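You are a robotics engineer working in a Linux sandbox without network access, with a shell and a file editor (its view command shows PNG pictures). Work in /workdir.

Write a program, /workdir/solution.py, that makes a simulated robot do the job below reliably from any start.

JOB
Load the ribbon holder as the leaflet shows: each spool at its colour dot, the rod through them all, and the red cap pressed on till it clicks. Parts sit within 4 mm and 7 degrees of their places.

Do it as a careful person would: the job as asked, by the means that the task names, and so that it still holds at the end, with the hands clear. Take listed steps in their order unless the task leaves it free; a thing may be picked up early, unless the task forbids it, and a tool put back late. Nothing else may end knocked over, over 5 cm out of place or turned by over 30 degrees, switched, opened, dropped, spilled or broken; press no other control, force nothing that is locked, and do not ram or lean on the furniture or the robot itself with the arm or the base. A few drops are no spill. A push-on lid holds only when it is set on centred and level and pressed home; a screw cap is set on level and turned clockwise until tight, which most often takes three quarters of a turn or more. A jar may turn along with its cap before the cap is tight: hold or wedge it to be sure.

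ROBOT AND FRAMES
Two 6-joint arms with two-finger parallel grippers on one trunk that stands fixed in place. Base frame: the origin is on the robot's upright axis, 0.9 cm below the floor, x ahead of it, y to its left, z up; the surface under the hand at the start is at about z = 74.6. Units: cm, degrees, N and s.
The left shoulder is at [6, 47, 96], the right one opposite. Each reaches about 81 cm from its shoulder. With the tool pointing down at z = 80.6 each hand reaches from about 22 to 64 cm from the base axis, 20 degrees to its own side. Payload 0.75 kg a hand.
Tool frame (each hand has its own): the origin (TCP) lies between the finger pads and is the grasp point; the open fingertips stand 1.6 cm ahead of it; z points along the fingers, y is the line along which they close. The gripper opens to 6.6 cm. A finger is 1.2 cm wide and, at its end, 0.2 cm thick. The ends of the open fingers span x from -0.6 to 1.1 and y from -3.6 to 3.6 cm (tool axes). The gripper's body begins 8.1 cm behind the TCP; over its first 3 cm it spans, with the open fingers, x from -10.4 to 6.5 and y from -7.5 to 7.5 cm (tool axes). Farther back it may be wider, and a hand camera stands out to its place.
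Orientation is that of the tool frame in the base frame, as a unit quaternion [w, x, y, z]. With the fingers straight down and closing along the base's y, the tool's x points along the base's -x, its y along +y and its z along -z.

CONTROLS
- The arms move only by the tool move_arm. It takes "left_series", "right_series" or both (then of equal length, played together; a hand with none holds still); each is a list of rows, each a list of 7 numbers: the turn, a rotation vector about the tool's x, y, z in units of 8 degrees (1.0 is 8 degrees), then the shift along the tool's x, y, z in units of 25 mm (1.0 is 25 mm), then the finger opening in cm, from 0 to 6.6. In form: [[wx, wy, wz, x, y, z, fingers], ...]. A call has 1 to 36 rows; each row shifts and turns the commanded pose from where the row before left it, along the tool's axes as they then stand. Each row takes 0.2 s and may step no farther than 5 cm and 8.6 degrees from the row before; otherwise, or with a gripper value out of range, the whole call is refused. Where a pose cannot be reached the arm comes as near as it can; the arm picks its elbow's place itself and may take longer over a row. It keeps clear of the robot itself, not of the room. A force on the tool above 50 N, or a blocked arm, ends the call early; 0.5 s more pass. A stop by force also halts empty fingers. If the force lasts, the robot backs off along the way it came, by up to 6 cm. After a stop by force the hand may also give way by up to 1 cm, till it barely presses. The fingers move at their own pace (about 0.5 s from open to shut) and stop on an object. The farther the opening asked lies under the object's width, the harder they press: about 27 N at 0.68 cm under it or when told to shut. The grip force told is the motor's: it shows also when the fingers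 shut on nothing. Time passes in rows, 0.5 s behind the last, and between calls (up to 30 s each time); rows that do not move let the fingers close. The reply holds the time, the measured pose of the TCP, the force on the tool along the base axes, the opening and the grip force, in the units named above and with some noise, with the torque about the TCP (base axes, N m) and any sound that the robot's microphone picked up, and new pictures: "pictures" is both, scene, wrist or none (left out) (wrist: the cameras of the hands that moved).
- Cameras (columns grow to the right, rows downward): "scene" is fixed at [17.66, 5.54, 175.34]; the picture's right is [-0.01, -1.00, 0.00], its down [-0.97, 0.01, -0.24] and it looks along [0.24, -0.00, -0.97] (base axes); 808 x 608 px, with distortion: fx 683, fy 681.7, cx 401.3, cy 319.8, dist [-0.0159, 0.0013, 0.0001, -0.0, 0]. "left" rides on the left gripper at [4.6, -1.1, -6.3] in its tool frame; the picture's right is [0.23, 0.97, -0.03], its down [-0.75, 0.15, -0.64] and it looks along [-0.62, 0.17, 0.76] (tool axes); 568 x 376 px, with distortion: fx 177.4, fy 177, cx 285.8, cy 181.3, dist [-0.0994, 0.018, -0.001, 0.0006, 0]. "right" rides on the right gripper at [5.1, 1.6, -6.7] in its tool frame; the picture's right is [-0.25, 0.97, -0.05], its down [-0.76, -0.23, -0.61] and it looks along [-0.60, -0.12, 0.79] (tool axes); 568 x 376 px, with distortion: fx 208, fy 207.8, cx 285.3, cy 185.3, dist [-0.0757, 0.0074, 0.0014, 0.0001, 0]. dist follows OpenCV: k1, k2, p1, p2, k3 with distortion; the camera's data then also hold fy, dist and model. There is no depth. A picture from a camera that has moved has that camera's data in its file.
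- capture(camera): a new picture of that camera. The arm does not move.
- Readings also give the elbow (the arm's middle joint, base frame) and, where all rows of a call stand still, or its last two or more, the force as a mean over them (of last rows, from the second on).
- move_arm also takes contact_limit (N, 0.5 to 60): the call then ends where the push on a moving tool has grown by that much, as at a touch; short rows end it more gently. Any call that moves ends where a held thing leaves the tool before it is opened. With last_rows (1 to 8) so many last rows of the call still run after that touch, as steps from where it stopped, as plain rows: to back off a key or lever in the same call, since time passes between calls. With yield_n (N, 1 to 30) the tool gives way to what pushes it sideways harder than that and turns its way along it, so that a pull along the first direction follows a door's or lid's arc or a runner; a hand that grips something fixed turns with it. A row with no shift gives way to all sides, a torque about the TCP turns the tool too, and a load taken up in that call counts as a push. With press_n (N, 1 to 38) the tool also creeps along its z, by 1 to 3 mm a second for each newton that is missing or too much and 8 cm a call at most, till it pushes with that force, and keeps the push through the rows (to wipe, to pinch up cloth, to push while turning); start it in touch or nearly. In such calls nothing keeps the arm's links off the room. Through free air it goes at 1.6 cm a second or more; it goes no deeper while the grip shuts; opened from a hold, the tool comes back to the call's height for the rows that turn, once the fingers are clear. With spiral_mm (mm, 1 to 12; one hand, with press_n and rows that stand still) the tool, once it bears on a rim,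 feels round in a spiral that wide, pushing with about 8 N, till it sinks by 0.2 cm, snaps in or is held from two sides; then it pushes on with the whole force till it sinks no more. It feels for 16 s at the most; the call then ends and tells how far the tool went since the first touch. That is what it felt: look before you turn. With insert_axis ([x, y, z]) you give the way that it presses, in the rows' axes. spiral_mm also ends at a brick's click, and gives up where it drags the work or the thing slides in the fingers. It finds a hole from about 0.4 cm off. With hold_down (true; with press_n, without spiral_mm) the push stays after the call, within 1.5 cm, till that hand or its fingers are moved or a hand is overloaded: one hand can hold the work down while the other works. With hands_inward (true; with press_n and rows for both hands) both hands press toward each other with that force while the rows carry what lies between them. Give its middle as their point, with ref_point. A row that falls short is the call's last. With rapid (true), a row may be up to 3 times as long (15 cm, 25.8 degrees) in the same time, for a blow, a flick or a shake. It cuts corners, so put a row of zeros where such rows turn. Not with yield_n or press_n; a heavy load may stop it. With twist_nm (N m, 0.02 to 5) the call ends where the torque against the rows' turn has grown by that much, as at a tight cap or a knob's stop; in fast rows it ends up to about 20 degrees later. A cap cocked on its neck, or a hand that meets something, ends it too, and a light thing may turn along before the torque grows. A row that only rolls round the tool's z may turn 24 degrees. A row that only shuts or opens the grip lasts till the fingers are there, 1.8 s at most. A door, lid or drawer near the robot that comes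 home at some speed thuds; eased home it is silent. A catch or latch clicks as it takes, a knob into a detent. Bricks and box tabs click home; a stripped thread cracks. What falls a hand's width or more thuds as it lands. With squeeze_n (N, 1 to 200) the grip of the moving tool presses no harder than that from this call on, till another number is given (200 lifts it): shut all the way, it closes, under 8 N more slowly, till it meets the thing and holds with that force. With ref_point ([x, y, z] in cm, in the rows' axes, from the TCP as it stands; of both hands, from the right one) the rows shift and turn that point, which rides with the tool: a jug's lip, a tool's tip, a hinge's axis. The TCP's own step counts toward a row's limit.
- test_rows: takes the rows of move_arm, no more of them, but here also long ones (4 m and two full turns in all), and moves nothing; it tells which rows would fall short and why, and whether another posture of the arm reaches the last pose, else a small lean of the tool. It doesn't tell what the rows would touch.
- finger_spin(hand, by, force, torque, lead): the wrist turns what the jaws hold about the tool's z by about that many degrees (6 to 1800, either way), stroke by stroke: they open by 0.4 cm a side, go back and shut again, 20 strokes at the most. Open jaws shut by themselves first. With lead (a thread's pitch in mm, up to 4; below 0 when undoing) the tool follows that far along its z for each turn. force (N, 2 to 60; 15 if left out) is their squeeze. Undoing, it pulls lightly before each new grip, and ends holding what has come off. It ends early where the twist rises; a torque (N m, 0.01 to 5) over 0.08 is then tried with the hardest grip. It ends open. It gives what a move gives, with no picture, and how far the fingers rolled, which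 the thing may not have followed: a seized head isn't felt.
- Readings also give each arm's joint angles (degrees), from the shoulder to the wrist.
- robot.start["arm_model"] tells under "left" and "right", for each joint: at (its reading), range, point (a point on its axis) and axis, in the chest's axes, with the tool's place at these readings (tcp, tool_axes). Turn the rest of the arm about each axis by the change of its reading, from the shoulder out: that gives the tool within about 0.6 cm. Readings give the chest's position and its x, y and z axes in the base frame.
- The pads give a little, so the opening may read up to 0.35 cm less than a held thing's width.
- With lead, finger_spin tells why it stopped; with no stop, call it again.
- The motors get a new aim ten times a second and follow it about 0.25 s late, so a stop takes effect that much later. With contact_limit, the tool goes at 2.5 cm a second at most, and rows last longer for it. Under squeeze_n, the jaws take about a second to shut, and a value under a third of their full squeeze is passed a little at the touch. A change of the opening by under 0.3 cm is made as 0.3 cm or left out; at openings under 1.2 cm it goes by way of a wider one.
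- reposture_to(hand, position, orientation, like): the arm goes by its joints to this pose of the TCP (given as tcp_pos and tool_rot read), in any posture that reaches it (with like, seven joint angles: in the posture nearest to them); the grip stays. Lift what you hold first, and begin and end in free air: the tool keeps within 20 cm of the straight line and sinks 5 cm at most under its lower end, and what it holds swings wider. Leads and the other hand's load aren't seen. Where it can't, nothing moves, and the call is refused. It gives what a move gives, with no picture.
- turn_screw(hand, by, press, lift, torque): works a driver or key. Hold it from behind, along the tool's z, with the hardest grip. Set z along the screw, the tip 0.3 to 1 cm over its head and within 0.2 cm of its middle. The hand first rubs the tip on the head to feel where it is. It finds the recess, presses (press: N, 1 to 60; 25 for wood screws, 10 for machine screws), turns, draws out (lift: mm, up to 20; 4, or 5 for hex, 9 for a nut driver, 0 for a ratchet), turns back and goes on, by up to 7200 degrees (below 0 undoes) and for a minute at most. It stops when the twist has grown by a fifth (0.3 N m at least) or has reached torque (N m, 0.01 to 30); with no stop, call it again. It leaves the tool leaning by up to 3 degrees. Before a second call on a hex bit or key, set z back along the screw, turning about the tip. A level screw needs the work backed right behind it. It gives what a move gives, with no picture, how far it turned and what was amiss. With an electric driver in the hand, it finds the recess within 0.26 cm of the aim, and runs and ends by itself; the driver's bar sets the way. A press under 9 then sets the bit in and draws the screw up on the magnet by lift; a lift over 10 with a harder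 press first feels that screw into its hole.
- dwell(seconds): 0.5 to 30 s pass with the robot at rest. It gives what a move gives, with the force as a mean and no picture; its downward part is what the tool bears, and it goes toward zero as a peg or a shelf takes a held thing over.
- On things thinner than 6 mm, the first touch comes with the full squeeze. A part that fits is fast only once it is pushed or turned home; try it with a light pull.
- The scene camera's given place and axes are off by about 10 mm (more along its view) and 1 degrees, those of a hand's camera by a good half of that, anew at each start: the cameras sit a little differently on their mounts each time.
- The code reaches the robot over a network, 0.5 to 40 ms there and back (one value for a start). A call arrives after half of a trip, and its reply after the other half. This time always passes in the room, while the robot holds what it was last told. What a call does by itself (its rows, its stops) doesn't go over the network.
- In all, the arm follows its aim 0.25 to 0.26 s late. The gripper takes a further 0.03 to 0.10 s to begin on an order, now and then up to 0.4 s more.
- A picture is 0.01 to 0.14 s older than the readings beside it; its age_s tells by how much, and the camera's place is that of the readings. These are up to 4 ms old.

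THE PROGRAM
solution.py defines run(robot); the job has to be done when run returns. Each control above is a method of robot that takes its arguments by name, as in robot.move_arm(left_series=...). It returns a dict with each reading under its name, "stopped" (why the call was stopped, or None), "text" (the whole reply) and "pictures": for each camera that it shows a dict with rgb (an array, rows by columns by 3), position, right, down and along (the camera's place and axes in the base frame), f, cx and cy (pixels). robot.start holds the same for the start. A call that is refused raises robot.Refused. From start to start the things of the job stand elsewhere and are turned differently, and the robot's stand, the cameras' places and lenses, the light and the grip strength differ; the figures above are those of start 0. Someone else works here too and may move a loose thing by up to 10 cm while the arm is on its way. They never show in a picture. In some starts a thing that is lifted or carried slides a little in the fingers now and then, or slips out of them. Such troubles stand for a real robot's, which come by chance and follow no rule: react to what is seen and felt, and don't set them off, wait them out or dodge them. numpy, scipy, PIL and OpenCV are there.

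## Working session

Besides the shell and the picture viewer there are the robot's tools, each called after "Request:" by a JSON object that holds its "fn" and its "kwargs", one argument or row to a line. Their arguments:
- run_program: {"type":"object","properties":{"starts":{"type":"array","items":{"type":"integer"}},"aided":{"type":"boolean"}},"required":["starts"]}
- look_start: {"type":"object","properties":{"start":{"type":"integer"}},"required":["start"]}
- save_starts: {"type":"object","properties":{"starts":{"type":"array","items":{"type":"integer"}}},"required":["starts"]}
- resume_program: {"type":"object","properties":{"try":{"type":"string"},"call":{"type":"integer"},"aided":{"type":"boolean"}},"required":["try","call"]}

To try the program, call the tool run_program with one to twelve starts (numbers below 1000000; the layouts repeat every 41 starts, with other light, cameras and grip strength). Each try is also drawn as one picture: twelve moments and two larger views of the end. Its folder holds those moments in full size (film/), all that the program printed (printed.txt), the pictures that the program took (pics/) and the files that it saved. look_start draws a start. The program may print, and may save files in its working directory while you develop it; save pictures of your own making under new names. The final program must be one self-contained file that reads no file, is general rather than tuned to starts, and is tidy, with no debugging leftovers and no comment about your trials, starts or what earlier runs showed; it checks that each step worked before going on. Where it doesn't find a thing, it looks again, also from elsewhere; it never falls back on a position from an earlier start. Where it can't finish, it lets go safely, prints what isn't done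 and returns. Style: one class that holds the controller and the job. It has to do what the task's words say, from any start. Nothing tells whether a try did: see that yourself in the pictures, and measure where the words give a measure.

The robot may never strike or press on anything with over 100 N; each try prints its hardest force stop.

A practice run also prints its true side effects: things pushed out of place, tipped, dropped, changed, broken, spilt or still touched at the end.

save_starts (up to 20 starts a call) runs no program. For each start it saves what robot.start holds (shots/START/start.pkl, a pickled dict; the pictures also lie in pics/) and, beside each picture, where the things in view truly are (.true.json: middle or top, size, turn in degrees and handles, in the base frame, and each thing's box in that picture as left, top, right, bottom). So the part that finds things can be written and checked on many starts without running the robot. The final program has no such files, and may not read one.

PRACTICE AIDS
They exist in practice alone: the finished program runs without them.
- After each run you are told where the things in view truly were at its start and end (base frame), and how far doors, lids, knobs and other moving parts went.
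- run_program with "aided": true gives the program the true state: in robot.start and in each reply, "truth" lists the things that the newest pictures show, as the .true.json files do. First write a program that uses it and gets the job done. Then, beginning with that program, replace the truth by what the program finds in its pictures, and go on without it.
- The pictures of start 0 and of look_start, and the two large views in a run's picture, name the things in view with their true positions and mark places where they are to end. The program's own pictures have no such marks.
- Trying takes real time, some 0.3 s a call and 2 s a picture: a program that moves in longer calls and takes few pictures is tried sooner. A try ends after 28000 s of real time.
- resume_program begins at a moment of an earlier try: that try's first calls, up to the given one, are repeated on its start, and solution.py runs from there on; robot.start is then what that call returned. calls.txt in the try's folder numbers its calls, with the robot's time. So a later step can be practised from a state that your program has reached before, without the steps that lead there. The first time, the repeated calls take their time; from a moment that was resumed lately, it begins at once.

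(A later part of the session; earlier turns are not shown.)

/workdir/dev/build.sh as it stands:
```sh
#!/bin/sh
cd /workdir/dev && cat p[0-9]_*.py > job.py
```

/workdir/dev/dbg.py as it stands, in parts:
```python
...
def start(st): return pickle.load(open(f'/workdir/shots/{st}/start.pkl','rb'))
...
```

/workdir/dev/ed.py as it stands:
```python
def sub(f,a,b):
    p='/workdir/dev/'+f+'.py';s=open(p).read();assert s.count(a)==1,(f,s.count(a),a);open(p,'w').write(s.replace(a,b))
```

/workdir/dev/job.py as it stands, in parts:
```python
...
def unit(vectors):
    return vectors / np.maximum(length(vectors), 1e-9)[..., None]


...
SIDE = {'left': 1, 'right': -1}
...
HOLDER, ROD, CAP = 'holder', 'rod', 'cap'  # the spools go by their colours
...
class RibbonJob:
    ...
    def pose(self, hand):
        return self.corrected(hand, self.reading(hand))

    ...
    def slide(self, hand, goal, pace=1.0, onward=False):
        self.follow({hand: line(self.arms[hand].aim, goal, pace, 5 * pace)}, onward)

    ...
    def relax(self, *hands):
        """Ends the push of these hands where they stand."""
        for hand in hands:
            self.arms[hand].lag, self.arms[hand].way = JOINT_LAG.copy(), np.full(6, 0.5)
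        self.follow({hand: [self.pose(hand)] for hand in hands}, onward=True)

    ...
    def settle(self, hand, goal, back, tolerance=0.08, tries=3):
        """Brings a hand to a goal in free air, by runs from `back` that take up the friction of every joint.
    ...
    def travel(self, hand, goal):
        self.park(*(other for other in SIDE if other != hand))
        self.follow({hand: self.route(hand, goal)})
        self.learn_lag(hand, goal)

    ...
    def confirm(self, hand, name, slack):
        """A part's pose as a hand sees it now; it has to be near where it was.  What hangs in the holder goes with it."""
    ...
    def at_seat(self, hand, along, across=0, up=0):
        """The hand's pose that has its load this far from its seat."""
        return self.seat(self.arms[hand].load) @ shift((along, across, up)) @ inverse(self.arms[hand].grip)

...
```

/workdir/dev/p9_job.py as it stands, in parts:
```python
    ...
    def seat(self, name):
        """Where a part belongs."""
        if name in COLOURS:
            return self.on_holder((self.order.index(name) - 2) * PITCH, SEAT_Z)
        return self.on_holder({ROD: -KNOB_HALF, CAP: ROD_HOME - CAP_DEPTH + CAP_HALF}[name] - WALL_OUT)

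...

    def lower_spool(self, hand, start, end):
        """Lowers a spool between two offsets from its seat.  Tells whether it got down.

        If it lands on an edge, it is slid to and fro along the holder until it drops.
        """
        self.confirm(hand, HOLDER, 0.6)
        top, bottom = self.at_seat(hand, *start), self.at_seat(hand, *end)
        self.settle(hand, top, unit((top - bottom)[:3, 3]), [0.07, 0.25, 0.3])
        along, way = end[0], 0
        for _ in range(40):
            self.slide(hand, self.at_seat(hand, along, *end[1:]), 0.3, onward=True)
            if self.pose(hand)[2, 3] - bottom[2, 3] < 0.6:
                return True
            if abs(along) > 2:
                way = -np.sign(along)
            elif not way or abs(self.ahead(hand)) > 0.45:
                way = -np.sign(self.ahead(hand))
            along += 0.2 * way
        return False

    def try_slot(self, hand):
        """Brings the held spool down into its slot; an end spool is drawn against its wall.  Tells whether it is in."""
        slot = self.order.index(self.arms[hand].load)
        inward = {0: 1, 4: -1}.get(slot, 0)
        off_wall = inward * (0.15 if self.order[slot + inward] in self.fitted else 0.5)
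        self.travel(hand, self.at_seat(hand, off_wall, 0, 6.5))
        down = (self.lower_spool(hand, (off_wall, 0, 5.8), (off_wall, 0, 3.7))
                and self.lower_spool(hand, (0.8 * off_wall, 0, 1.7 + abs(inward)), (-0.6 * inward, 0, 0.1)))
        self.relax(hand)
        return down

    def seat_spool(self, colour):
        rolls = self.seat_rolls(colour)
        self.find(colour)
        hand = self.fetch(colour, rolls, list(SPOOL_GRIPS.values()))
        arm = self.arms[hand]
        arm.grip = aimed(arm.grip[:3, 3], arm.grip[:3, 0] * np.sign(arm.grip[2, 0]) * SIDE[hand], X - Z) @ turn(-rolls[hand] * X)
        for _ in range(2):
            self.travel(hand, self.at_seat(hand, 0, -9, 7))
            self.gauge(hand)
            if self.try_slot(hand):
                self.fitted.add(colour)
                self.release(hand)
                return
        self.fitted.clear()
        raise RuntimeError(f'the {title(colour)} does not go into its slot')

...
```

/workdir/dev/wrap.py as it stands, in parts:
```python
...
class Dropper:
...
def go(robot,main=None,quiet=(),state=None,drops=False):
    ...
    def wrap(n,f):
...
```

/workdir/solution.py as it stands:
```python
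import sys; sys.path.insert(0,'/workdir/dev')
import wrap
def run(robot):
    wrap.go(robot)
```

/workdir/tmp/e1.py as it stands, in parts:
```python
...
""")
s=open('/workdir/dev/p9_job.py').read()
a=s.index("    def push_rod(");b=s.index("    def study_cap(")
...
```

```bash
cd /workdir && cat dev/wrap.py && cat dev/off.py | head -80
```

```text
"""Development wrapper: logs calls, truth and fits."""
from dbg import *
import time,traceback,inspect
def tpose(t,sc):
    c=np.array(t['centre'],float);n=t['name']
    if 'holder' in n: return c-[0,0,2.983*sc[1]]
    return c
def tname(n): return {'holder':'ribbon holder','rod':'ribbon rod','cap':'rod end cap'}.get(n) or COLOURS[n]+' ribbon spool'
class Spy:
    def __init__(s,r): s.r=r;s.start=r.start;s.Refused=r.Refused;s.n=0;s.log=[('start',{},r.start)];s.truth={t['name']:t for t in r.start.get('truth',[])}
    def note(s,d):
        for t in d.get('truth') or []:
            o=s.truth.get(t['name']);s.truth[t['name']]=t
            if o and (length(np.subtract(o['centre'],t['centre']))>.35 or abs(o['tilt']-t['tilt'])>3): print(f'      ~[{s.n}]',t['name'],o['centre'],'->',t['centre'],'yaw',t['yaw'],'tilt',t['tilt'])
    def __getattr__(s,name):
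        def f(**k):
            d=getattr(s.r,name)(**k);s.n+=1;s.log.append((name,k,d));s.note(d)
            ex={x:d[x] for x in d if x not in s.start and 'mean' not in x and 'allow' not in x and x not in('taken','stops so far')}
            if ex or d['stopped']: print(f'  [{s.n}] !!',d['stopped'],ex)
            return d
        return f
class Dropper:
    """Test rig: lets chosen loads fall in mid-carry and reports it like a slip."""
    def __init__(s,r,seed):
        s.r=r;s.start=r.start;s.Refused=r.Refused;s.cmd={h:readpose(r.start,h) for h in SIDE};s.rng=g=np.random.default_rng(seed);s.J=None;s.armed=None
        c=g.permutation(5);s.todo={int(c[0]):1,int(c[1]):int(g.integers(1,3)),ROD:1,CAP:int(g.integers(1,3))}
    def capture(s,**k): return s.r.capture(**k)
    def send(s,**k):
        d=s.r.move_arm(**k)
        for h in SIDE:
            for row in k.get(h+'_series',[]): s.cmd[h]=stepped(s.cmd[h],np.array(row[:6])*np.repeat([8,2.5],3))
            if d['stopped'] and h+'_series' in k: s.cmd[h]=readpose(d,h)
        return d
    def move_arm(s,**k):
        h=s.armed
        if h is None or h+'_series' not in k: return s.send(**k)
        s.armed=None;rows=k[h+'_series'];rows=rows[:int(s.rng.integers(2,max(3,len(rows))))];w=rows[-1][6]
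        print('DROP',h,s.J.arms[h].load,len(rows),'of',len(k[h+'_series']))
        s.send(**{h+'_series':rows+[still(min(w+2.6,6.6))]});d=s.send(**{h+'_series':[still(w)]*2})
        s.send(**{h+'_series':[[*map(float,step_between(s.cmd[h],readpose(d,h))/np.repeat([8,2.5],3)),w]]})
        return {**d,'stopped':'test drop'}
def brief(x):
    if isinstance(x,np.ndarray): return str(x[:3,3]) if x.shape==(4,4) else str(x) if x.size<8 else '..'
    if isinstance(x,list) and all(isinstance(y,(int,str)) for y in x): return str(x)
    if isinstance(x,(SimpleNamespace,list,dict)) or callable(x): return '.'
    if isinstance(x,tuple): return '('+','.join(map(brief,x))+')'
    if isinstance(x,float): return f'{x:.2f}'
    return str(x)
QUIET={'reading','corrected','pose','width','rows','follow','learn_lag','hand_balls','clearance','room','solids','lifted','route','viewpoint','middle','on_holder','work_rating','seat','spool_grip','set_scale','spot','see','park','look','holds','in_way','places','screens','dots_shown','rod_at','rod_depth','seat_rolls','overview','confirm','rough_holder','at_seat','ahead','attempt','step','let_go','picture','whereabouts','threaded','on_axis','check_free','in_place','at_home','play','stays'}
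SAVE={'insert_rod','fit_cap','press_cap','set_holder','seat_spool'}
def go(robot,main=None,quiet=(),state=None,drops=False):
    if drops: robot=Dropper(robot,int(os.getcwd().split('start')[-1]))
    out=sys.stdout;sys.stdout=open('log.txt','w',buffering=1)
    spy=Spy(robot);spy.start.setdefault('pictures',{});J=RibbonJob(spy);os.makedirs('dbg',exist_ok=True);cnt=[0];fit0=job.fit;t0=time.time();depth=[0]
    keys=[k for k in J.__dict__ if k not in('robot','reply')]
    if state: J.__dict__.update(pickle.load(open(state,'rb')));J.set_scale(J.scale)
    def fit(views,form,guess,spread,solids=(),*a,**k):
        r=fit0(views,form,guess,spread,solids,*a,**k);cnt[0]+=1
        name=next((n for n,f in J.shapes.items() if f is form),'x');txt=f'{cnt[0]} c{spy.n} {title(name)} {r.count} {r.share:.2f}'
        t=spy.truth.get(tname(name)) if name!='x' else None;e=''
        if t: e=f"err {J.middle(name,r.pose)-tpose(t,J.scale)} true yaw {t['yaw']} tilt {t['tilt']}"
        ax=r.pose[:3,0]
        print('  '*depth[0]+'fit',txt,'at',r.pose[:3,3],f'ax {bearing(ax):.1f}/{90-angle(ax,Z):.1f}','d',step_between(guess,r.pose),e)
        cv2.imwrite(f'dbg/{cnt[0]:03d}.jpg',np.hstack([draw(v,[(form,r.pose)],solids,size=(568//len(views),376),text=txt) for v in views]))
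        return r
    job.fit=fit
    def wrap(n,f):
        def g(*a,**k):
            if n in SAVE: pickle.dump({k:J.__dict__[k] for k in keys},open(f'state_{spy.n}.pkl','wb'))
            leaf=n in('slide','settle','travel','open_to')
            head='  '*depth[0]+f'[{spy.n}] {n}('+','.join(map(brief,a))+')'
            if not leaf and n!='measure': print(head)
            depth[0]+=1
            try: r=f(*a,**k)
            except RuntimeError as e:
                if not hasattr(e,'told'): e.told=1;print('RAISED',e,'in',n)
                raise
            finally: depth[0]-=1
            if n=='open_to': print(head,'->',J.width(a[0]))
            elif leaf: p=J.pose(a[0]);print(head,f'..{spy.n} miss',p[:3,3]-a[1][:3,3],step_between(a[1],p)[:3],'F',J.reply[a[0]+'_wrist_force'])
            elif n=='adjust': print('  '*depth[0]+'  ',r,J.arms['left'].offset,J.arms['right'].offset,J.poses['holder'][:3,3])
            elif r is not None and n not in('measure','look_at','rough_holder'): print('  '*depth[0]+f'{n} ->',brief(r))
            if n=='survey':
                b=spy.truth.get('blue project board');print('scale',np.round(J.scale,4).tolist(),'order',[COLOURS[c] for c in J.order],'board',J.board[:3,3],bearing(J.board[:3,0]),b and (b['size'][0]/70/1.0175,b['size'][1]/32/.992,b['centre'],b['yaw'],b['foot_top_z']))
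            return r
        return g
    for n,f in inspect.getmembers(J,inspect.ismethod):
        if n not in QUIET and n not in quiet and not n.startswith('_'): setattr(J,n,wrap(n,f))
    if drops:
        robot.J=J;travel=J.travel
        def tr(h,g):
            n=J.arms[h].load
            if n in robot.todo:
                robot.todo[n]-=1
                if robot.todo[n]==0: robot.armed=h
            return travel(h,g)
        J.travel=tr
    try: (main or (lambda J:J.run()))(J)
    except Exception: traceback.print_exc(file=sys.stdout)
    print('calls',spy.n,'real',round(time.time()-t0),'cpu',round(time.process_time()),'sim',J.reply['time_s'])
    sys.stdout=out
    for l in open('log.txt'):
        if l.startswith(('Trouble','Not fitted','The holder','calls','Traceback')) or 'Error' in l: print(l.rstrip()[:130])
    if type(robot).__name__!='Replay': pickle.dump(spy.log,open('log.pkl','wb'))
"""Offline access to the views of a logged run."""
from dbg import *
import glob,re
class Rb: pass
class Off:
    def __init__(s,run,state=None):
        s.L=pickle.load(open(f'/workdir/runs/{run}/log.pkl','rb'));r=Rb();r.start=s.L[0][2];r.start.setdefault('pictures',{});s.J=J=RibbonJob(r)
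        st=sorted(glob.glob(f'/workdir/runs/{run}/state_*.pkl'),key=lambda f:int(re.findall(r'state_(\d+)',f)[0]))
        J.__dict__.update(pickle.load(open(st[-1] if state is None else f'/workdir/runs/{run}/state_{state}.pkl','rb')));J.set_scale(J.scale)
    def view(s,n,hand=None):
        J=s.J;J.reply=s.L[n][2];hand=hand or next(h for h in SIDE if h in J.reply['pictures']);arm=J.arms[hand]
        v=make_view(J.reply['pictures'][hand],J.pose(hand)@arm.mount,J.casts[hand]);v.hand,v.reading=hand,J.reading(hand)
        v.blinds=sum((placed(finger_shape(J.width(side)),J.pose(side)) for side in SIDE),[]);return v
    def truth(s,n,name):
        for m,k,d in s.L[n::-1]:
            for t in d.get('truth') or []:
                if t['name']==name: return t
    def shots(s): return [n for n,(m,k,d) in enumerate(s.L) if n and any(h in (d.get('pictures') or {}) for h in SIDE)]
```

```bash
cd /workdir && sed -n '313,345p;669,690p' runs/020_start108/log.txt | sed 's/^ *//; s/  */ /g; s/ribbon //; s/\[ /[/g' | cut -c1-220
```

```text
[133] lower_spool(right,(0.00,0,5.80),(0.00,0,3.70))
fit 85 c134 holder 129 0.92 at [37.48 -4.69 70.77] ax -90.6/0.9 d [-0.18 -0.49 0.06 0.11 -0.25 -0.1 ] err [-0.02 -0.49 -0.28] true yaw -90.0 tilt 0
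~[135] blue spool [37.5, -4.0, 81.7] -> [37.6, -3.8, 80.7] yaw 0.0 tilt 90
[134] settle(right,[37.45 -5.54 80.7 ],[0. 0.02 1. ],.) ..137 miss [0.08 -0.02 -0.06] [-0.08 -0.03 -0.12] F [-4.3, -4.6, 3.4]
~[138] blue spool [37.5, -4.0, 80.7] -> [37.6, -4.0, 78.6] yaw -2.0 tilt 90
[137] slide(right,[37.44 -5.58 78.6 ],0.30) ..138 miss [0.1 0.03 -0.06] [-0.03 0.02 -0.09] F [-4.0, -3.3, 2.8]
lower_spool -> True
[138] lower_spool(right,(0.00,0,1.70),(-0.00,0,0.10))
fit 86 c139 holder 126 0.86 at [37.45 -4.72 70.72] ax -90.6/1.3 d [0.01 -0.39 -0.04 0.03 -0.03 -0.05] err [-0.05 -0.52 -0.33] true yaw -90.0 tilt 0
~[140] blue spool [37.7, -4.0, 78.6] -> [37.4, -4.0, 76.6] yaw -3.0 tilt 89
[139] settle(right,[37.41 -5.6 76.56],[0. 0.02 1. ],.) ..140 miss [-0.04 0.02 -0.02] [-0.05 -0.07 -0.2 ] F [-5.1, -4.3, 4.9]
~[141] blue spool [37.4, -4.0, 76.6] -> [37.8, -3.6, 76.3] yaw -9.0 tilt 88
[140] slide(right,[37.41 -5.63 74.96],0.30) ..141 miss [0.26 0.52 1.17] [-0.55 1.54 -0.26] F [-8.8, -8.3, 16.5]
[141] slide(right,[37.41 -5.83 74.97],0.30) ..142 miss [0.3 0.75 1.17] [-0.49 1.46 -0.23] F [-8.0, -6.1, 14.3]
[142] slide(right,[37.4 -6.03 74.97],0.30) ..143 miss [0.31 0.97 1.16] [-0.57 1.54 -0.62] F [-3.0, -1.1, 11.6]
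[143] slide(right,[37.4 -6.23 74.98],0.30) ..144 miss [0.32 1.16 1.16] [-0.6 1.65 -0.73] F [0.3, 4.1, 8.1]
[144] slide(right,[37.4 -6.43 74.98],0.30) ..145 miss [0.31 1.34 1.14] [-0.67 1.73 -0.76] F [2.6, 6.7, 4.3]
[145] slide(right,[37.4 -6.63 74.99],0.30) ..146 miss [0.3 1.42 1.08] [-0.6 1.83 -0.65] F [4.1, 8.1, 5.9]
[146] slide(right,[37.39 -6.83 74.99],0.30) ..147 miss [0.32 1.46 1.04] [-0.58 1.83 -0.64] F [3.8, 7.1, 4.2]
~[148] blue spool [37.8, -3.8, 76.2] -> [37.9, -4.2, 76.1] yaw 33.0 tilt 100
[147] slide(right,[37.39 -7.03 74.99],0.30) ..148 miss [0.33 1.3 0.83] [-0.44 1.57 -0.32] F [3.1, 6.9, 3.8]
~[149] blue spool [37.9, -4.2, 76.1] -> [37.9, -4.6, 75.9] yaw 48.0 tilt 106
[148] slide(right,[37.39 -7.23 75. ],0.30) ..149 miss [0.38 1.04 0.63] [-0.48 1.36 -0.16] F [2.7, 5.5, 3.3]
[149] slide(right,[37.39 -7.03 74.99],0.30) ..150 miss [0.4 0.68 0.55] [-0.48 1.22 -0.17] F [1.5, 2.4, 3.7]
lower_spool -> True
[150] relax(right)
try_slot -> True
[151] release(right)
[151] open_to(right,6.60,0.31) -> 6.6
[152] slide(right,[37.76 -7.77 79.95]) ..153 miss [-0.19 -0.06 0.24] [-0.24 -0.43 -0.41] F [5.0, 5.5, -6.1]
[153] missing()
[153] find(holder)
[153] look_at(right,[37.45 -4.72 72.85],20)
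[325] lower_spool(right,(0.00,0,1.70),(-0.00,0,0.10))
fit 166 c326 holder 114 0.81 at [37.58 -4.6 70.73] ax -90.5/0.8 d [-0.35 -0.57 -0.3 0.17 -0.08 -0.23] err [-0.02 -0.6 -0.31] true yaw -90.0 tilt 0
~[327] yellow spool [37.7, -1.4, 79.0] -> [37.6, -1.5, 76.6] yaw 0.0 tilt 89
[326] settle(right,[37.59 -3.33 76.29],[0. 0.01 1. ],.) ..327 miss [-0.03 0.03 -0.02] [0.12 0. -0.24] F [-7.2, -5.0, 4.2]
~[328] yellow spool [37.6, -1.5, 76.6] -> [37.9, -1.2, 76.2] yaw -1.0 tilt 91
[327] slide(right,[37.58 -3.35 74.69],0.30) ..328 miss [0.23 0.35 1.16] [-0.29 1.2 0. ] F [-8.5, -10.2, 15.1]
[328] slide(right,[37.58 -3.55 74.69],0.30) ..329 miss [0.24 0.55 1.16] [-0.22 1.19 -0.15] F [-7.1, -7.3, 13.8]
[329] slide(right,[37.58 -3.75 74.7 ],0.30) ..330 miss [0.25 0.75 1.15] [-0.26 1.24 -0.25] F [-4.4, -3.5, 11.1]
[330] slide(right,[37.57 -3.95 74.7 ],0.30) ..331 miss [0.26 0.95 1.15] [-0.18 1.44 -0.4 ] F [-3.2, -2.6, 11.3]
[331] slide(right,[37.57 -4.15 74.7 ],0.30) ..332 miss [0.25 1.13 1.14] [-0.3 1.6 -0.45] F [0.6, 4.1, 7.4]
[332] slide(right,[37.57 -4.35 74.71],0.30) ..333 miss [0.25 1.29 1.14] [-0.28 1.81 -0.45] F [4.1, 7.7, 4.8]
[333] slide(right,[37.57 -4.55 74.71],0.30) ..334 miss [0.25 1.38 1.08] [-0.27 1.81 -0.45] F [5.2, 10.0, 5.2]
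[334] slide(right,[37.57 -4.75 74.71],0.30) ..335 miss [0.21 1.39 1.03] [-0.42 1.78 -0.43] F [5.0, 8.9, 3.5]
[335] slide(right,[37.56 -4.95 74.71],0.30) ..336 miss [0.15 1.48 1.01] [-0.5 1.89 -0.39] F [4.3, 9.0, 3.5]
~[337] holder [37.6, -4.0, 74.0] -> [37.8, -4.8, 74.0] yaw -91.0 tilt 0
~[337] red spool [37.7, 0.9, 75.0] -> [37.9, 0.1, 75.0] yaw -1.0 tilt 90
~[337] yellow spool [37.8, -1.7, 76.1] -> [37.9, -2.6, 75.5] yaw -4.0 tilt 96
~[337] blue spool [37.6, -4.2, 75.0] -> [37.8, -4.9, 75.0] yaw 1.0 tilt 91
~[337] black spool [37.6, -8.9, 75.0] -> [37.7, -9.6, 75.0] yaw -1.0 tilt 90
[336] slide(right,[37.56 -5.15 74.72],0.30) ..337 miss [0.19 0.73 0.47] [-0.56 0.75 -0.07] F [0.4, 3.4, 2.6]
lower_spool -> True
[337] relax(right)
```

```bash
cd /workdir; cat > tmp/stub_peck.py <<'E'
import sys; sys.path.insert(0,'/workdir/dev')
import wrap
from wrap import *
class Done(Exception): pass
def main(J):
    low=J.lower_spool
    def lower(hand,start,end):
        slot=J.order.index(J.arms[hand].load)
        if start[2]<2:
            J.confirm(hand,HOLDER,0.6);res={}
            for n in (0,-.1,.1,-.2,.2,-.3,-.4,-.5,0.001):
                top,bottom=J.at_seat(hand,n*SIDE[hand],0,1.7),J.at_seat(hand,n*SIDE[hand],0,.1)
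                J.settle(hand,top,unit((top-bottom)[:3,3]),[0.07,0.25,0.3])
                J.slide(hand,bottom,0.3,onward=True)
                res[n]=J.pose(hand)[2,3]-bottom[2,3]
                J.slide(hand,top,0.4)
            print('Trouble PECK',slot,hand[0],' '.join(f'{n:.1f}:{res[n]:.1f}' for n in sorted(res)))
        return low(hand,start,end)
    J.lower_spool=lower
    def stop(): raise Done()
    J.insert_rod=stop
    try: J.run()
    except Done: pass
def run(robot):
    wrap.go(robot,main)
E
cp tmp/stub_peck.py solution.py
```

```text
(no output)
```

Request:
{"fn": "run_program", "kwargs": {
  "starts": [108,104,46,28,110,38],
  "aided": true
}}

```text
start 108: the program ran to its end; ended at 749 s after 371 calls; force stops 0; side effects: none; picture: runs/021_start108/film.png
truly, at the start (base frame, cm): ribbon holder middle [41.0, -11.8, 74.0], turned 21.0 degrees; red ribbon spool middle [38.9, -44.9, 72.0], turned 14.0 degrees; yellow ribbon spool middle [34.3, -24.8, 72.0], turned 48.0 degrees; blue ribbon spool middle [51.1, -29.3, 72.0], turned -14.0 degrees; green ribbon spool middle [40.0, 22.5, 72.0], turned -79.0 degrees; black ribbon spool middle [48.2, 6.4, 72.0], turned -75.0 degrees; ribbon rod middle [27.2, 5.0, 73.1], turned -173.0 degrees; rod end cap middle [29.6, -19.8, 72.6], turned 7.0 degrees; blue project board middle [39.5, -10.4, 71.7], turned -83.0 degrees; leaflet middle [65.2, -7.4, 83.7], turned -83.0 degrees
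truly, at the end (base frame, cm): ribbon holder middle [37.3, -5.2, 74.0], turned -92.0 degrees; red ribbon spool middle [37.4, -0.3, 75.0], turned -2.0 degrees; yellow ribbon spool middle [37.4, -2.8, 75.0], turned 178.0 degrees; blue ribbon spool middle [37.3, -5.2, 75.0], turned -2.0 degrees; green ribbon spool middle [37.2, -7.6, 75.0], turned -2.0 degrees; black ribbon spool middle [37.1, -10.1, 75.0], turned -2.0 degrees; ribbon rod middle [27.2, 5.0, 73.1], turned -173.0 degrees; rod end cap middle [29.6, -19.8, 72.6], turned 7.0 degrees; blue project board middle [39.5, -10.4, 71.7], turned -83.0 degrees; leaflet middle [65.3, -7.3, 83.6], turned -83.0 degrees
Trouble PECK 2 r -0.5:0.0 -0.4:0.1 -0.3:0.0 -0.2:0.0 -0.1:0.1 0.0:0.0 0.0:1.2 0.1:1.1 0.2:1.2
Trouble PECK 1 r -0.5:1.0 -0.4:1.0 -0.3:1.0 -0.2:0.2 -0.1:0.1 0.0:0.1 0.0:0.2 0.1:1.2 0.2:1.2
Trouble PECK 3 l -0.5:0.1 -0.4:1.0 -0.3:0.1 -0.2:-0.0 -0.1:-0.0 0.0:0.0 0.0:1.1 0.1:1.0 0.2:1.0
Trouble: the holder is not where it was.
Trouble PECK 3 l -0.5:0.1 -0.4:0.1 -0.3:0.1 -0.2:0.4 -0.1:-0.0 0.0:1.0 0.0:1.0 0.1:1.0 0.2:1.1
calls 371 real 910 cpu 38 sim 748.6

start 104: the program ran to its end; ended at 635 s after 311 calls; force stops 0; side effects: none; picture: runs/021_start104/film.png
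truly, at the start (base frame, cm): ribbon holder middle [46.4, -6.0, 75.4], turned -87.0 degrees; red ribbon spool middle [40.8, -32.5, 73.4], turned -168.0 degrees; blue ribbon spool middle [51.6, 27.1, 73.4], turned 57.0 degrees; green ribbon spool middle [59.7, -24.8, 73.4], turned -58.0 degrees; black ribbon spool middle [35.8, -16.0, 73.4], turned -171.0 degrees; yellow ribbon spool middle [54.8, 12.9, 73.4], turned 137.0 degrees; ribbon rod middle [36.9, 16.8, 74.5], turned -1.0 degrees; rod end cap middle [36.0, -8.4, 74.0], turned -1.0 degrees; blue project board middle [47.0, -0.3, 73.1], turned -91.0 degrees
truly, at the end (base frame, cm): ribbon holder middle [43.7, -0.9, 75.4], turned -90.0 degrees; red ribbon spool middle [43.7, 4.1, 76.4], turned 180.0 degrees; blue ribbon spool middle [43.7, 1.6, 76.4], turned 180.0 degrees; green ribbon spool middle [43.7, -0.8, 76.4], turned 180.0 degrees; black ribbon spool middle [43.7, -3.3, 76.4], turned 0.0 degrees; yellow ribbon spool middle [43.7, -5.8, 76.4], turned 180.0 degrees; ribbon rod middle [36.9, 16.8, 74.5], turned -1.0 degrees; rod end cap middle [36.1, -8.3, 74.0], turned -1.0 degrees; blue project board middle [47.1, -0.3, 73.1], turned -91.0 degrees; leaflet middle [76.5, 1.8, 85.0], turned -94.0 degrees
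Trouble PECK 2 r -0.5:0.0 -0.4:-0.0 -0.3:0.1 -0.2:0.0 -0.1:0.1 0.0:1.1 0.0:1.2 0.1:1.1 0.2:1.2
Trouble PECK 1 l -0.5:0.1 -0.4:-0.0 -0.3:0.0 -0.2:0.3 -0.1:-0.0 0.0:1.1 0.0:1.1 0.1:1.1 0.2:1.1
Trouble PECK 3 r -0.5:1.2 -0.4:-0.0 -0.3:0.3 -0.2:0.0 -0.1:0.0 0.0:0.0 0.0:1.1 0.1:1.1 0.2:1.1
calls 311 real 734 cpu 29 sim 635.0

start 46: the program ran to its end; ended at 666 s after 320 calls; force stops 0; side effects: none; picture: runs/021_start46/film.png
truly, at the start (base frame, cm): ribbon holder middle [50.3, -13.3, 73.3], turned 161.0 degrees; red ribbon spool middle [56.5, 10.3, 71.5], turned -116.0 degrees; green ribbon spool middle [41.0, -43.2, 71.2], turned 157.0 degrees; yellow ribbon spool middle [51.1, -26.0, 71.5], turned -125.0 degrees; blue ribbon spool middle [56.7, 29.5, 71.2], turned 136.0 degrees; black ribbon spool middle [29.9, -32.5, 71.2], turned 64.0 degrees; ribbon rod middle [38.1, 9.8, 72.5], turned -1.0 degrees; rod end cap middle [37.5, -14.8, 72.0], turned 179.0 degrees; blue project board middle [47.7, -6.9, 71.2], turned -91.0 degrees; leaflet middle [76.1, -10.1, 83.1], turned -87.0 degrees
truly, at the end (base frame, cm): ribbon holder middle [43.9, -0.4, 73.3], turned -89.0 degrees; red ribbon spool middle [43.9, 4.5, 74.2], turned 1.0 degrees; green ribbon spool middle [43.9, 2.1, 74.2], turned -179.0 degrees; yellow ribbon spool middle [43.9, -0.3, 74.3], turned -179.0 degrees; blue ribbon spool middle [44.0, -2.8, 74.2], turned -179.0 degrees; black ribbon spool middle [44.0, -5.2, 74.3], turned -179.0 degrees; ribbon rod middle [38.2, 9.8, 72.5], turned -1.0 degrees; rod end cap middle [37.5, -14.8, 72.0], turned 179.0 degrees; blue project board middle [47.7, -6.9, 71.2], turned -91.0 degrees; leaflet middle [76.1, -10.1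, 83.1], turned -87.0 degrees
Trouble PECK 2 r -0.5:0.0 -0.4:1.1 -0.3:-0.0 -0.2:1.1 -0.1:0.1 0.0:0.0 0.0:1.1 0.1:1.1 0.2:1.1
Trouble PECK 1 r -0.5:1.1 -0.4:0.9 -0.3:0.2 -0.2:0.1 -0.1:1.1 0.0:-0.0 0.0:1.1 0.1:1.1 0.2:1.1
Trouble PECK 3 l -0.5:0.8 -0.4:0.9 -0.3:0.4 -0.2:0.4 -0.1:1.0 0.0:0.2 0.0:1.0 0.1:1.0 0.2:1.0
calls 320 real 729 cpu 35 sim 665.7

start 28: the program ran to its end; ended at 642 s after 305 calls; force stops 0; side effects: none; picture: runs/021_start28/film.png
truly, at the start (base frame, cm): ribbon holder middle [39.2, -3.9, 77.5], turned -178.0 degrees; red ribbon spool middle [46.8, -30.5, 75.4], turned -45.0 degrees; green ribbon spool middle [49.1, 27.3, 75.4], turned 132.0 degrees; blue ribbon spool middle [33.9, -31.7, 75.4], turned -147.0 degrees; yellow ribbon spool middle [52.8, 10.2, 75.4], turned 129.0 degrees; black ribbon spool middle [25.8, -26.3, 75.4], turned -2.0 degrees; ribbon rod middle [33.3, 12.8, 76.5], turned 175.0 degrees; rod end cap middle [30.4, -13.2, 76.0], turned -5.0 degrees; blue project board middle [42.2, -5.7, 75.1], turned -95.0 degrees; leaflet middle [69.2, -8.2, 87.0], turned -95.0 degrees
truly, at the end (base frame, cm): ribbon holder middle [40.1, -4.1, 77.5], turned -91.0 degrees; red ribbon spool middle [40.2, 1.0, 78.5], turned -1.0 degrees; green ribbon spool middle [40.1, -1.6, 78.5], turned 179.0 degrees; blue ribbon spool middle [40.1, -4.0, 78.5], turned 179.0 degrees; yellow ribbon spool middle [40.0, -6.7, 78.5], turned -1.0 degrees; black ribbon spool middle [40.0, -9.2, 78.5], turned 179.0 degrees; ribbon rod middle [33.3, 12.8, 76.5], turned 175.0 degrees; rod end cap middle [30.4, -13.2, 76.0], turned -5.0 degrees; blue project board middle [42.2, -5.7, 75.1], turned -95.0 degrees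; leaflet middle [69.2, -8.2, 87.0], turned -95.0 degrees
Trouble PECK 2 r -0.5:0.2 -0.4:1.2 -0.3:0.1 -0.2:-0.0 -0.1:0.1 0.0:0.0 0.0:1.2 0.1:1.2 0.2:1.2
Trouble PECK 1 l -0.5:1.2 -0.4:0.2 -0.3:0.3 -0.2:0.0 -0.1:1.2 0.0:0.0 0.0:1.2 0.1:1.2 0.2:1.2
Trouble PECK 3 l -0.5:1.1 -0.4:1.1 -0.3:0.3 -0.2:0.1 -0.1:1.1 0.0:0.1 0.0:1.1 0.1:1.1 0.2:1.1
calls 305 real 740 cpu 29 sim 642.3

start 110: the program ran to its end; ended at 657 s after 307 calls; force stops 0; side effects: none; picture: runs/021_start110/film.png
truly, at the start (base frame, cm): ribbon holder middle [39.2, -3.9, 77.5], turned -178.0 degrees; red ribbon spool middle [46.8, -30.5, 75.4], turned -45.0 degrees; green ribbon spool middle [49.1, 27.3, 75.4], turned 132.0 degrees; blue ribbon spool middle [33.9, -31.7, 75.4], turned -147.0 degrees; yellow ribbon spool middle [52.8, 10.2, 75.4], turned 129.0 degrees; black ribbon spool middle [25.8, -26.3, 75.4], turned -2.0 degrees; ribbon rod middle [33.3, 12.8, 76.5], turned 175.0 degrees; rod end cap middle [30.4, -13.2, 76.0], turned -5.0 degrees; blue project board middle [42.2, -5.7, 75.1], turned -95.0 degrees; leaflet middle [69.2, -8.2, 87.0], turned -95.0 degrees
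truly, at the end (base frame, cm): ribbon holder middle [40.2, -3.7, 77.5], turned -93.0 degrees; red ribbon spool middle [40.4, 1.4, 78.5], turned 177.0 degrees; green ribbon spool middle [40.3, -1.1, 78.5], turned -3.0 degrees; blue ribbon spool middle [40.2, -3.7, 78.5], turned -3.0 degrees; yellow ribbon spool middle [40.1, -6.2, 78.5], turned -3.0 degrees; black ribbon spool middle [39.9, -8.8, 78.5], turned 177.0 degrees; ribbon rod middle [33.3, 12.8, 76.5], turned 175.0 degrees; rod end cap middle [30.4, -13.2, 76.0], turned -5.0 degrees; blue project board middle [42.2, -5.7, 75.1], turned -95.0 degrees; leaflet middle [69.2, -8.2, 87.0], turned -95.0 degrees
Trouble: the blue spool is not where it was.
Trouble PECK 2 r -0.5:1.1 -0.4:-0.0 -0.3:0.1 -0.2:1.1 -0.1:0.0 0.0:0.0 0.0:1.1 0.1:1.1 0.2:1.1
Trouble PECK 1 l -0.5:0.9 -0.4:-0.0 -0.3:0.3 -0.2:0.9 -0.1:1.1 0.0:0.0 0.0:1.1 0.1:1.1 0.2:1.1
Trouble PECK 3 l -0.5:1.0 -0.4:-0.1 -0.3:0.1 -0.2:-0.0 -0.1:1.1 0.0:0.1 0.0:1.1 0.1:1.1 0.2:1.1
calls 307 real 726 cpu 30 sim 657.1

start 38: the program ran to its end; ended at 656 s after 310 calls; force stops 0; side effects: none; picture: runs/021_start38/film.png
truly, at the start (base frame, cm): ribbon holder middle [42.0, -10.9, 73.9], turned -118.0 degrees; red ribbon spool middle [47.1, 21.0, 72.0], turned -37.0 degrees; green ribbon spool middle [55.1, 5.9, 72.0], turned -68.0 degrees; yellow ribbon spool middle [48.7, -21.5, 72.0], turned -36.0 degrees; black ribbon spool middle [27.0, -27.9, 72.0], turned 48.0 degrees; blue ribbon spool middle [34.7, -35.6, 72.0], turned 81.0 degrees; ribbon rod middle [33.6, 12.0, 73.1], turned -2.0 degrees; rod end cap middle [32.1, -13.3, 72.6], turned -2.0 degrees; blue project board middle [43.2, -5.5, 71.7], turned -92.0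 degrees; leaflet middle [72.0, -8.4, 83.6], turned -94.0 degrees
truly, at the end (base frame, cm): ribbon holder middle [40.5, -3.9, 73.9], turned -88.0 degrees; red ribbon spool middle [40.3, 1.1, 74.9], turned -178.0 degrees; green ribbon spool middle [40.4, -1.4, 74.9], turned -178.0 degrees; yellow ribbon spool middle [40.5, -3.9, 74.9], turned -178.0 degrees; black ribbon spool middle [40.6, -6.3, 74.9], turned -178.0 degrees; blue ribbon spool middle [40.7, -8.9, 74.9], turned -178.0 degrees; ribbon rod middle [33.6, 12.0, 73.1], turned -2.0 degrees; rod end cap middle [32.1, -13.3, 72.6], turned -2.0 degrees; blue project board middle [43.2, -5.5, 71.7], turned -92.0 degrees; leaflet middle [72.0, -8.4, 83.6], turned -94.0 degrees
Trouble PECK 2 r -0.5:-0.1 -0.4:0.0 -0.3:0.1 -0.2:0.1 -0.1:1.0 0.0:-0.0 0.0:1.1 0.1:1.0 0.2:1.0
Trouble PECK 1 l -0.5:0.1 -0.4:0.0 -0.3:0.2 -0.2:0.1 -0.1:0.0 0.0:0.1 0.0:1.1 0.1:1.1 0.2:1.1
Trouble PECK 3 r -0.5:0.0 -0.4:0.1 -0.3:0.9 -0.2:0.1 -0.1:0.0 0.0:-0.1 0.0:1.1 0.1:1.1 0.2:1.1
calls 310 real 751 cpu 37 sim 656.1
```

```bash
cd /workdir && export OMP_NUM_THREADS=1 && python3 - <<'E'
import sys; sys.path.insert(0,'dev')
from ed import sub
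s=open('dev/p9_job.py').read()
a=s.index("    def lower_spool");b=s.index("    def seat_spool")
sub('p9_job',s[a:b],'''    def lower_spool(self, hand, start, end):
        """Lowers a spool between two offsets (along, up) from its seat.  Tells whether it got down.

        If it lands on an edge, it is lifted and tried a little to either side.
        """
        for nudge in np.array([0, -0.2, 0.15, -0.35, -0.1, 0.3]) * SIDE[hand]:
            self.confirm(hand, HOLDER, 0.6)
            top, bottom = (self.at_seat(hand, along + nudge, 0, up) for along, up in (start, end))
            self.settle(hand, top, unit((top - bottom)[:3, 3]), [0.07, 0.25, 0.3])
            self.slide(hand, bottom, 0.3, onward=True)
            if self.pose(hand)[2, 3] - bottom[2, 3] < 0.6:
                return True
            self.slide(hand, top, 0.4)
        return False

    def try_slot(self, hand):
        """Brings the held spool down into its slot.  Tells whether it is in.

        An end spool is drawn against its wall.  The others are aimed a little short, as the wrist gives way forward at a touch.
        """
        slot = self.order.index(self.arms[hand].load)
        inward = {0: 1, 4: -1}.get(slot, 0)
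        above = below = -0.12 * SIDE[hand]
        if inward:
            above, below = inward * (0.15 if self.order[slot + inward] in self.fitted else 0.5), -0.6 * inward
        self.travel(hand, self.at_seat(hand, above, 0, 6.5))
        down = (self.lower_spool(hand, (above, 5.8), (above, 3.7))
                and self.lower_spool(hand, (0.8 * above, 2.7) if inward else (above, 1.7), (below, 0.1)))
        self.relax(hand)
        return down

''')
E
sh dev/build.sh; sed -n '345,420p' runs/020_start108/log.txt | sed 's/^ *//; s/  */ /g; s/ribbon //; s/\[ /[/g' | cut -c1-190 | grep -v "travel\|slide\|settle"
```

```text
[153] look_at(right,[37.45 -4.72 72.85],20)
fit 87 c155 holder 186 0.89 at [37.76 -4.66 70.92] ax -90.7/1.3 d [-0. -0.04 -0.15 -0.06 0.31 0.21] err [0.26 -0.46 -0.12] true yaw -90.0 tilt 0
find -> .
missing -> [2, 3, 1, 'rod', 'cap']
[155] seat_spool(2)
[155] find(2)
[155] look_at(right,[37.76 -4.58 72.85],20)
fit 88 c157 blue spool 49 0.48 at [38.3 -5.49 74.88] ax -87.8/9.0 d [0. -7.72 2.9 0.9 0.56 0.16] err [0.2 -0.59 -0.62] true yaw 57.0 tilt 109
[159] look_at(right,[36.26 -4.53 72.85],22)
fit 89 c161 blue spool 55 0.59 at [38.34 -5.44 75.14] ax -89.8/8.4 d [-0. -7.1 0.91 0.87 0.59 0.41] err [0.24 -0.54 -0.36] true yaw 57.0 tilt 109
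find -> .
[161] fetch(2,.,.)
[161] pick(right,2,.,[38.34 -6.59 75.52])
fit 90 c163 blue spool 27 0.20 at [37.71 -5.33 75.55] ax -88.2/0.4 d [0. 8. 1.59 -0.06 -0.63 0.42] err [-0.39 -0.43 0.05] true yaw 57.0 tilt 109
RAISED the blue spool is not where it was in pick
Trouble: the blue spool is not where it was.
[163] work()
[163] missing()
[163] find(holder)
[163] look_at(right,[37.76 -4.66 72.85],20)
fit 91 c165 holder 176 0.82 at [37.76 -4.62 70.91] ax -90.7/1.3 d [0.08 0.04 0.09 -0.04 0. -0.01] err [0.26 -0.42 -0.14] true yaw -90.0 tilt 0
find -> .
missing -> [2, 3, 1, 'rod', 'cap']
[165] seat_spool(2)
[165] find(2)
[165] look_at(right,[38.34 -5.44 72.85],20)
fit 92 c167 blue spool 48 0.38 at [38.33 -5.47 75.25] ax -87.6/7.2 d [-0. 1.2 2.21 0.05 -0. 0.11] err [0.23 -0.57 -0.25] true yaw 57.0 tilt 109
[169] look_at(right,[36.25 -4.49 72.85],22)
fit 93 c171 blue spool 59 0.55 at [38.34 -5.46 75.11] ax -89.5/8.6 d [0. -0.19 0.32 0.02 0.01 -0.03] err [0.24 -0.56 -0.39] true yaw 57.0 tilt 109
find -> .
[171] fetch(2,.,.)
[171] pick(right,2,.,[38.36 -6.6 75.5 ])
fit 94 c173 blue spool 28 0.23 at [38.48 -5.32 75.65] ax -90.1/-0.8 d [-0. 9.42 -0.57 -0.06 0.14 0.55] err [0.38 -0.42 0.15] true yaw 57.0 tilt 109
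RAISED the blue spool is not where it was in pick
Trouble: the blue spool is not where it was.
[173] work()
[173] missing()
[173] find(holder)
[173] look_at(right,[37.76 -4.62 72.85],20)
fit 95 c175 holder 188 0.87 at [37.78 -4.63 70.92] ax -90.8/1.2 d [0.03 0.07 -0.12 0.01 0.02 0.01] err [0.28 -0.43 -0.12] true yaw -90.0 tilt 0
find -> .
missing -> [2, 3, 1, 'rod', 'cap']
[175] seat_spool(2)
[175] find(2)
[175] look_at(right,[38.34 -5.46 72.85],20)
fit 96 c177 blue spool 53 0.40 at [38.36 -5.48 75.5 ] ax -87.9/6.6 d [0. 2.03 1.59 0.08 0.02 0.38] err [0.26 -0.58 -0. ] true yaw 57.0 tilt 109
[179] look_at(right,[36.28 -4.51 72.85],22)
fit 97 c181 blue spool 58 0.53 at [38.31 -5.47 75.14] ax -89.2/8.5 d [-0. 0.09 0.26 0.01 -0.03 0.03] err [0.21 -0.57 -0.36] true yaw 57.0 tilt 109
[181] look_at(right,[37.78 -4.53 72.85],22)
fit 98 c183 blue spool 58 0.52 at [38.38 -5.46 75.05] ax -88.2/8.3 d [-0. 0.24 1.29 -0.01 0.03 -0.07] err [0.28 -0.56 -0.45] true yaw 57.0 tilt 109
[183] look_at(right,[41. -5. 72.85],22)
fit 99 c185 blue spool 48 0.40 at [38.32 -5.32 74.26] ax -83.9/8.1 d [0. 0.41 5.58 -0.27 -0.03 -0.82] err [0.22 -0.42 -1.24] true yaw 57.0 tilt 109
[185] look_at(right,[40.5 -5.6 72.85],22)
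fit 100 c187 blue spool 42 0.37 at [38.27 -5.29 74.2 ] ax -85.1/8.0 d [-0. 0.57 4.36 -0.31 -0.08 -0.88] err [0.17 -0.39 -1.3 ] true yaw 57.0 tilt 109
[187] look_at(right,[32.98 -11.42 72.85],28)
fit 101 c189 blue spool 10 0.08 at [38.71 -5.8 74.69] ax -89.1/4.4 d [0. 4.16 0.44 0.28 0.36 -0.47] err [0.61 -0.9 -0.81] true yaw 57.0 tilt 109
[189] look_at(right,[50.85 -9.29 72.85],28)
fit 102 c191 blue spool 30 0.25 at [38.68 -6.18 74.67] ax -93.0/7.0 d [0. 1.61 -3.45 0.65 0.33 -0.55] err [0.58 -1.28 -0.83] true yaw 57.0 tilt 109
fit 103 c191 blue spool 16 0.17 at [37.65 -5.22 75.99] ax -92.6/1.6 d [-0. -0.39 -1.86 0.69 -0.12 0.07] err [-0.45 -0.32 0.49] true yaw 57.0 tilt 109
[191] look_at(left,[30.61 8.44 72.85],28)
```

```bash
cd /workdir && cat dev/p3_vision.py | sed -n 60,194p
```

```text
def sample(image, pixels):
    flat = pixels.reshape(-1, pixels.shape[-2], 2).astype(np.float32)
    parts = [cv2.remap(image, flat[i:i + 30000], None, cv2.INTER_LINEAR) for i in range(0, len(flat), 30000)]
    return np.concatenate(parts).reshape(pixels.shape[:-1] + image.shape[2:])


def likeness(view, paint, pixels):
    """How much the view looks like a paint (or a paint for each pixel) at these pixels; 0 outside it."""
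    column, row = np.moveaxis(np.rint(pixels).astype(int), -1, 0)
    rows, columns = view.brightness.shape
    within = (row >= 0) & (row < rows) & (column >= 0) & (column < columns)
    return view.paints[paint, row * within, column * within] * within / 255


def coloured(view, points, paint):
    """The share of some points that show this paint rather than any other."""
    return np.mean(likeness(view, np.arange(len(HUES))[:, None], project(view, points)).argmax(0) == paint)


def placed(form, pose):
    return [(planes @ inverse(pose), paint) for planes, paint in form.solids]


def distance(solids, points):
    return np.min([(points @ planes[:, :3].T + planes[:, 3]).max(-1) for planes, _ in solids], 0)


def entry(planes, eye, points):
    """Where the rays from the eye (0) through the points (1) enter a solid; infinite where they miss it."""
    rate = (points - eye) @ planes[:, :3].T
    reach = -(planes[:, :3] @ eye + planes[:, 3]) / np.where(abs(rate) < 1e-9, 1e-9, rate)
    first, last = np.where(rate < 0, reach, 0).max(-1), np.where(rate >= 0, reach, np.inf).min(-1)
    return np.where(first < last, first, np.inf)


def in_sight(view, points, solids=()):
    pixels = project(view, points)
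    seen = ((pixels > 4) & (pixels < np.subtract(view.brightness.shape[::-1], 5))).all(-1)
    for planes, _ in [*view.blinds, *solids]:
        seen &= entry(planes, view.pose[:3, 3], points) > 1
    return seen


def outline(view, form, pose, solids=()):
    """The edges that a shape at a pose shows in a view: points (its own frame), pixels, normals, paints, kinds."""
    core, face, other, (radius, paint, kind) = *np.split(form.edges[:, :9], 3, 1), form.edges[:, 9:].T
    eye = view.pose[:3, 3]
    sight = carry(inverse(pose), eye) - core
    along = unit(np.cross(face, other))
    normal = unit(np.cross(along, sight))
    normal *= np.sign((normal * (face + other)).sum(1))[:, None]
    toward = sight - along * (sight * along).sum(1)[:, None]
    normal = unit(normal + toward * (radius / length(toward) ** 2)[:, None])
    facing = (unit(sight) * face).sum(1)
    rim = kind == OUTLINE
    shown = np.where(rim, facing * (sight * other).sum(1) < 0, facing > 0.25)
    normal = np.where(rim[:, None], normal, other)
    points = core + radius[:, None] * normal
    beside = carry(pose, points + 0.12 * normal + 0.03 * face * ~rim[:, None])
    shown &= in_sight(view, carry(pose, points), solids)
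    for planes, backdrop in [*placed(form, pose), *solids]:
        shown &= entry(planes, eye, beside) > np.where(rim & (paint == backdrop), 1e9, 1)
    pixels = project(view, carry(pose, points))
    across = unit(project(view, carry(pose, points + 0.01 * along)) - pixels)[:, ::-1] * [-1, 1]
    across *= np.sign(((project(view, carry(pose, points + 0.01 * normal)) - pixels) * across).sum(1))[:, None]
    return points[shown], pixels[shown], across[shown], paint[shown].astype(int), kind[shown]


def search(view, form, pose, shifts, solids=(), gap=2.5):
    """The pose, among these shifts, where the view shows the shape's paints inside its outline and not outside."""
    points, _, across, paint, _ = outline(view, form, pose, solids)
    pixels = project(view, carry(pose, points) + shifts[:, None])
    scores = (likeness(view, paint, pixels - gap * across) - likeness(view, paint, pixels + gap * across)).sum(1)
    scores = scores / max(len(points), 1) - 0.01 * length(shifts)
    return shift(shifts[scores.argmax()]) @ pose, scores.max()


def find_edges(view, pixels, across, paint, kind, reach):
    """How far along its normal each sample's edge lies, to a fraction of a pixel, and whether there is one."""
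    steps = np.arange(-reach - 3, reach + 3.1, 0.5)
    lines = pixels[:, None] + steps[:, None] * across[:, None]
    aside = (across[:, ::-1] * [-1, 1])[:, None]
    light = sum(sample(view.light, lines + k * aside) for k in (-1, 0, 1)) / 3
    like = likeness(view, paint[:, None], lines)
    own = unit((light * like[..., None] ** 4).sum(1))[:, None]
    change = ndimage.gaussian_filter1d(light, 1.8, 1, 1, mode='nearest')
    slope = length(change - 0.8 * own * (change * own).sum(2)[..., None])  # mere shading counts for little
    crest = -2 * ndimage.gaussian_filter1d(length(light), 2.8, 1, 2, mode='nearest')
    ridge = (kind == RIDGE)[:, None]
    signal = np.where(ridge, crest, slope)
    fitting = np.where(ridge, like, np.roll(like, 5, 1) - np.roll(like, -5, 1))
    peaks = (signal >= np.roll(signal, 1, 1)) & (signal >= np.roll(signal, -1, 1)) & (abs(steps) <= reach)
    contrast = signal / (length(light) + 0.02)
    score = (peaks & (fitting > 0.12) & (contrast > 0.01)) * fitting * np.sqrt(abs(contrast)) * np.exp(-(steps / reach) ** 2 / 2)
    rows, best = np.arange(len(pixels)), score.argmax(1)
    before, top, after = (signal[rows, best + k] for k in (-1, 0, 1))
    return steps[best] + 0.25 * (before - after) / np.minimum(before - 2 * top + after, -1e-9), score[rows, best] > 0


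def fit(views, form, guess, spread, solids=(), reaches=(8, 5, 3, 2), start=None):
    """Fits a shape's pose to the edges in some views.

    `spread` tells how far the guess may be off: turns and shifts along its own axes and, if there is a seventh
    figure, a stretch along its x.  Gives the pose, the count of samples that found their edge, and their share.
    """
    def varied(step):
        return stepped(guess, step) @ np.diag([1 + sum(step[6:]), 1, 1, 1])

    def misses(step):
        return np.concatenate([((project(view, carry(varied(step), points)) - pixels) * across).sum(1)
                               for view, points, pixels, across in matches])

    step = np.zeros(len(spread))
    if start is not None:
        step[:6] = step_between(guess, start)
    for reach in reaches:
        matches, sought = [], 0
        for view in views:
            points, pixels, across, paint, kind = outline(view, form, varied(step), solids)
            sought += len(points)
            if len(points):
                offset, found = find_edges(view, pixels, across, paint, kind, reach)
                matches.append((view, points[found], (pixels + offset[:, None] * across)[found], across[found]))
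        if sum(len(match[1]) for match in matches) < 8:
            return SimpleNamespace(pose=guess, count=0, share=0.0)
        for _ in range(4):
            miss = misses(step)
            slopes = np.array([misses(step + 1e-3 * change) - miss for change in np.diag(spread)]) * 1e3
            weighted = slopes / (1 + (4 * miss / reach) ** 2) / (reach / 2) ** 2
            step -= spread * np.linalg.solve(weighted @ slopes.T + np.eye(len(step)), weighted @ miss + step / spread)
    count = int((abs(misses(step)) < 1).sum())
    return SimpleNamespace(pose=varied(step), count=count, share=count / sought)
```

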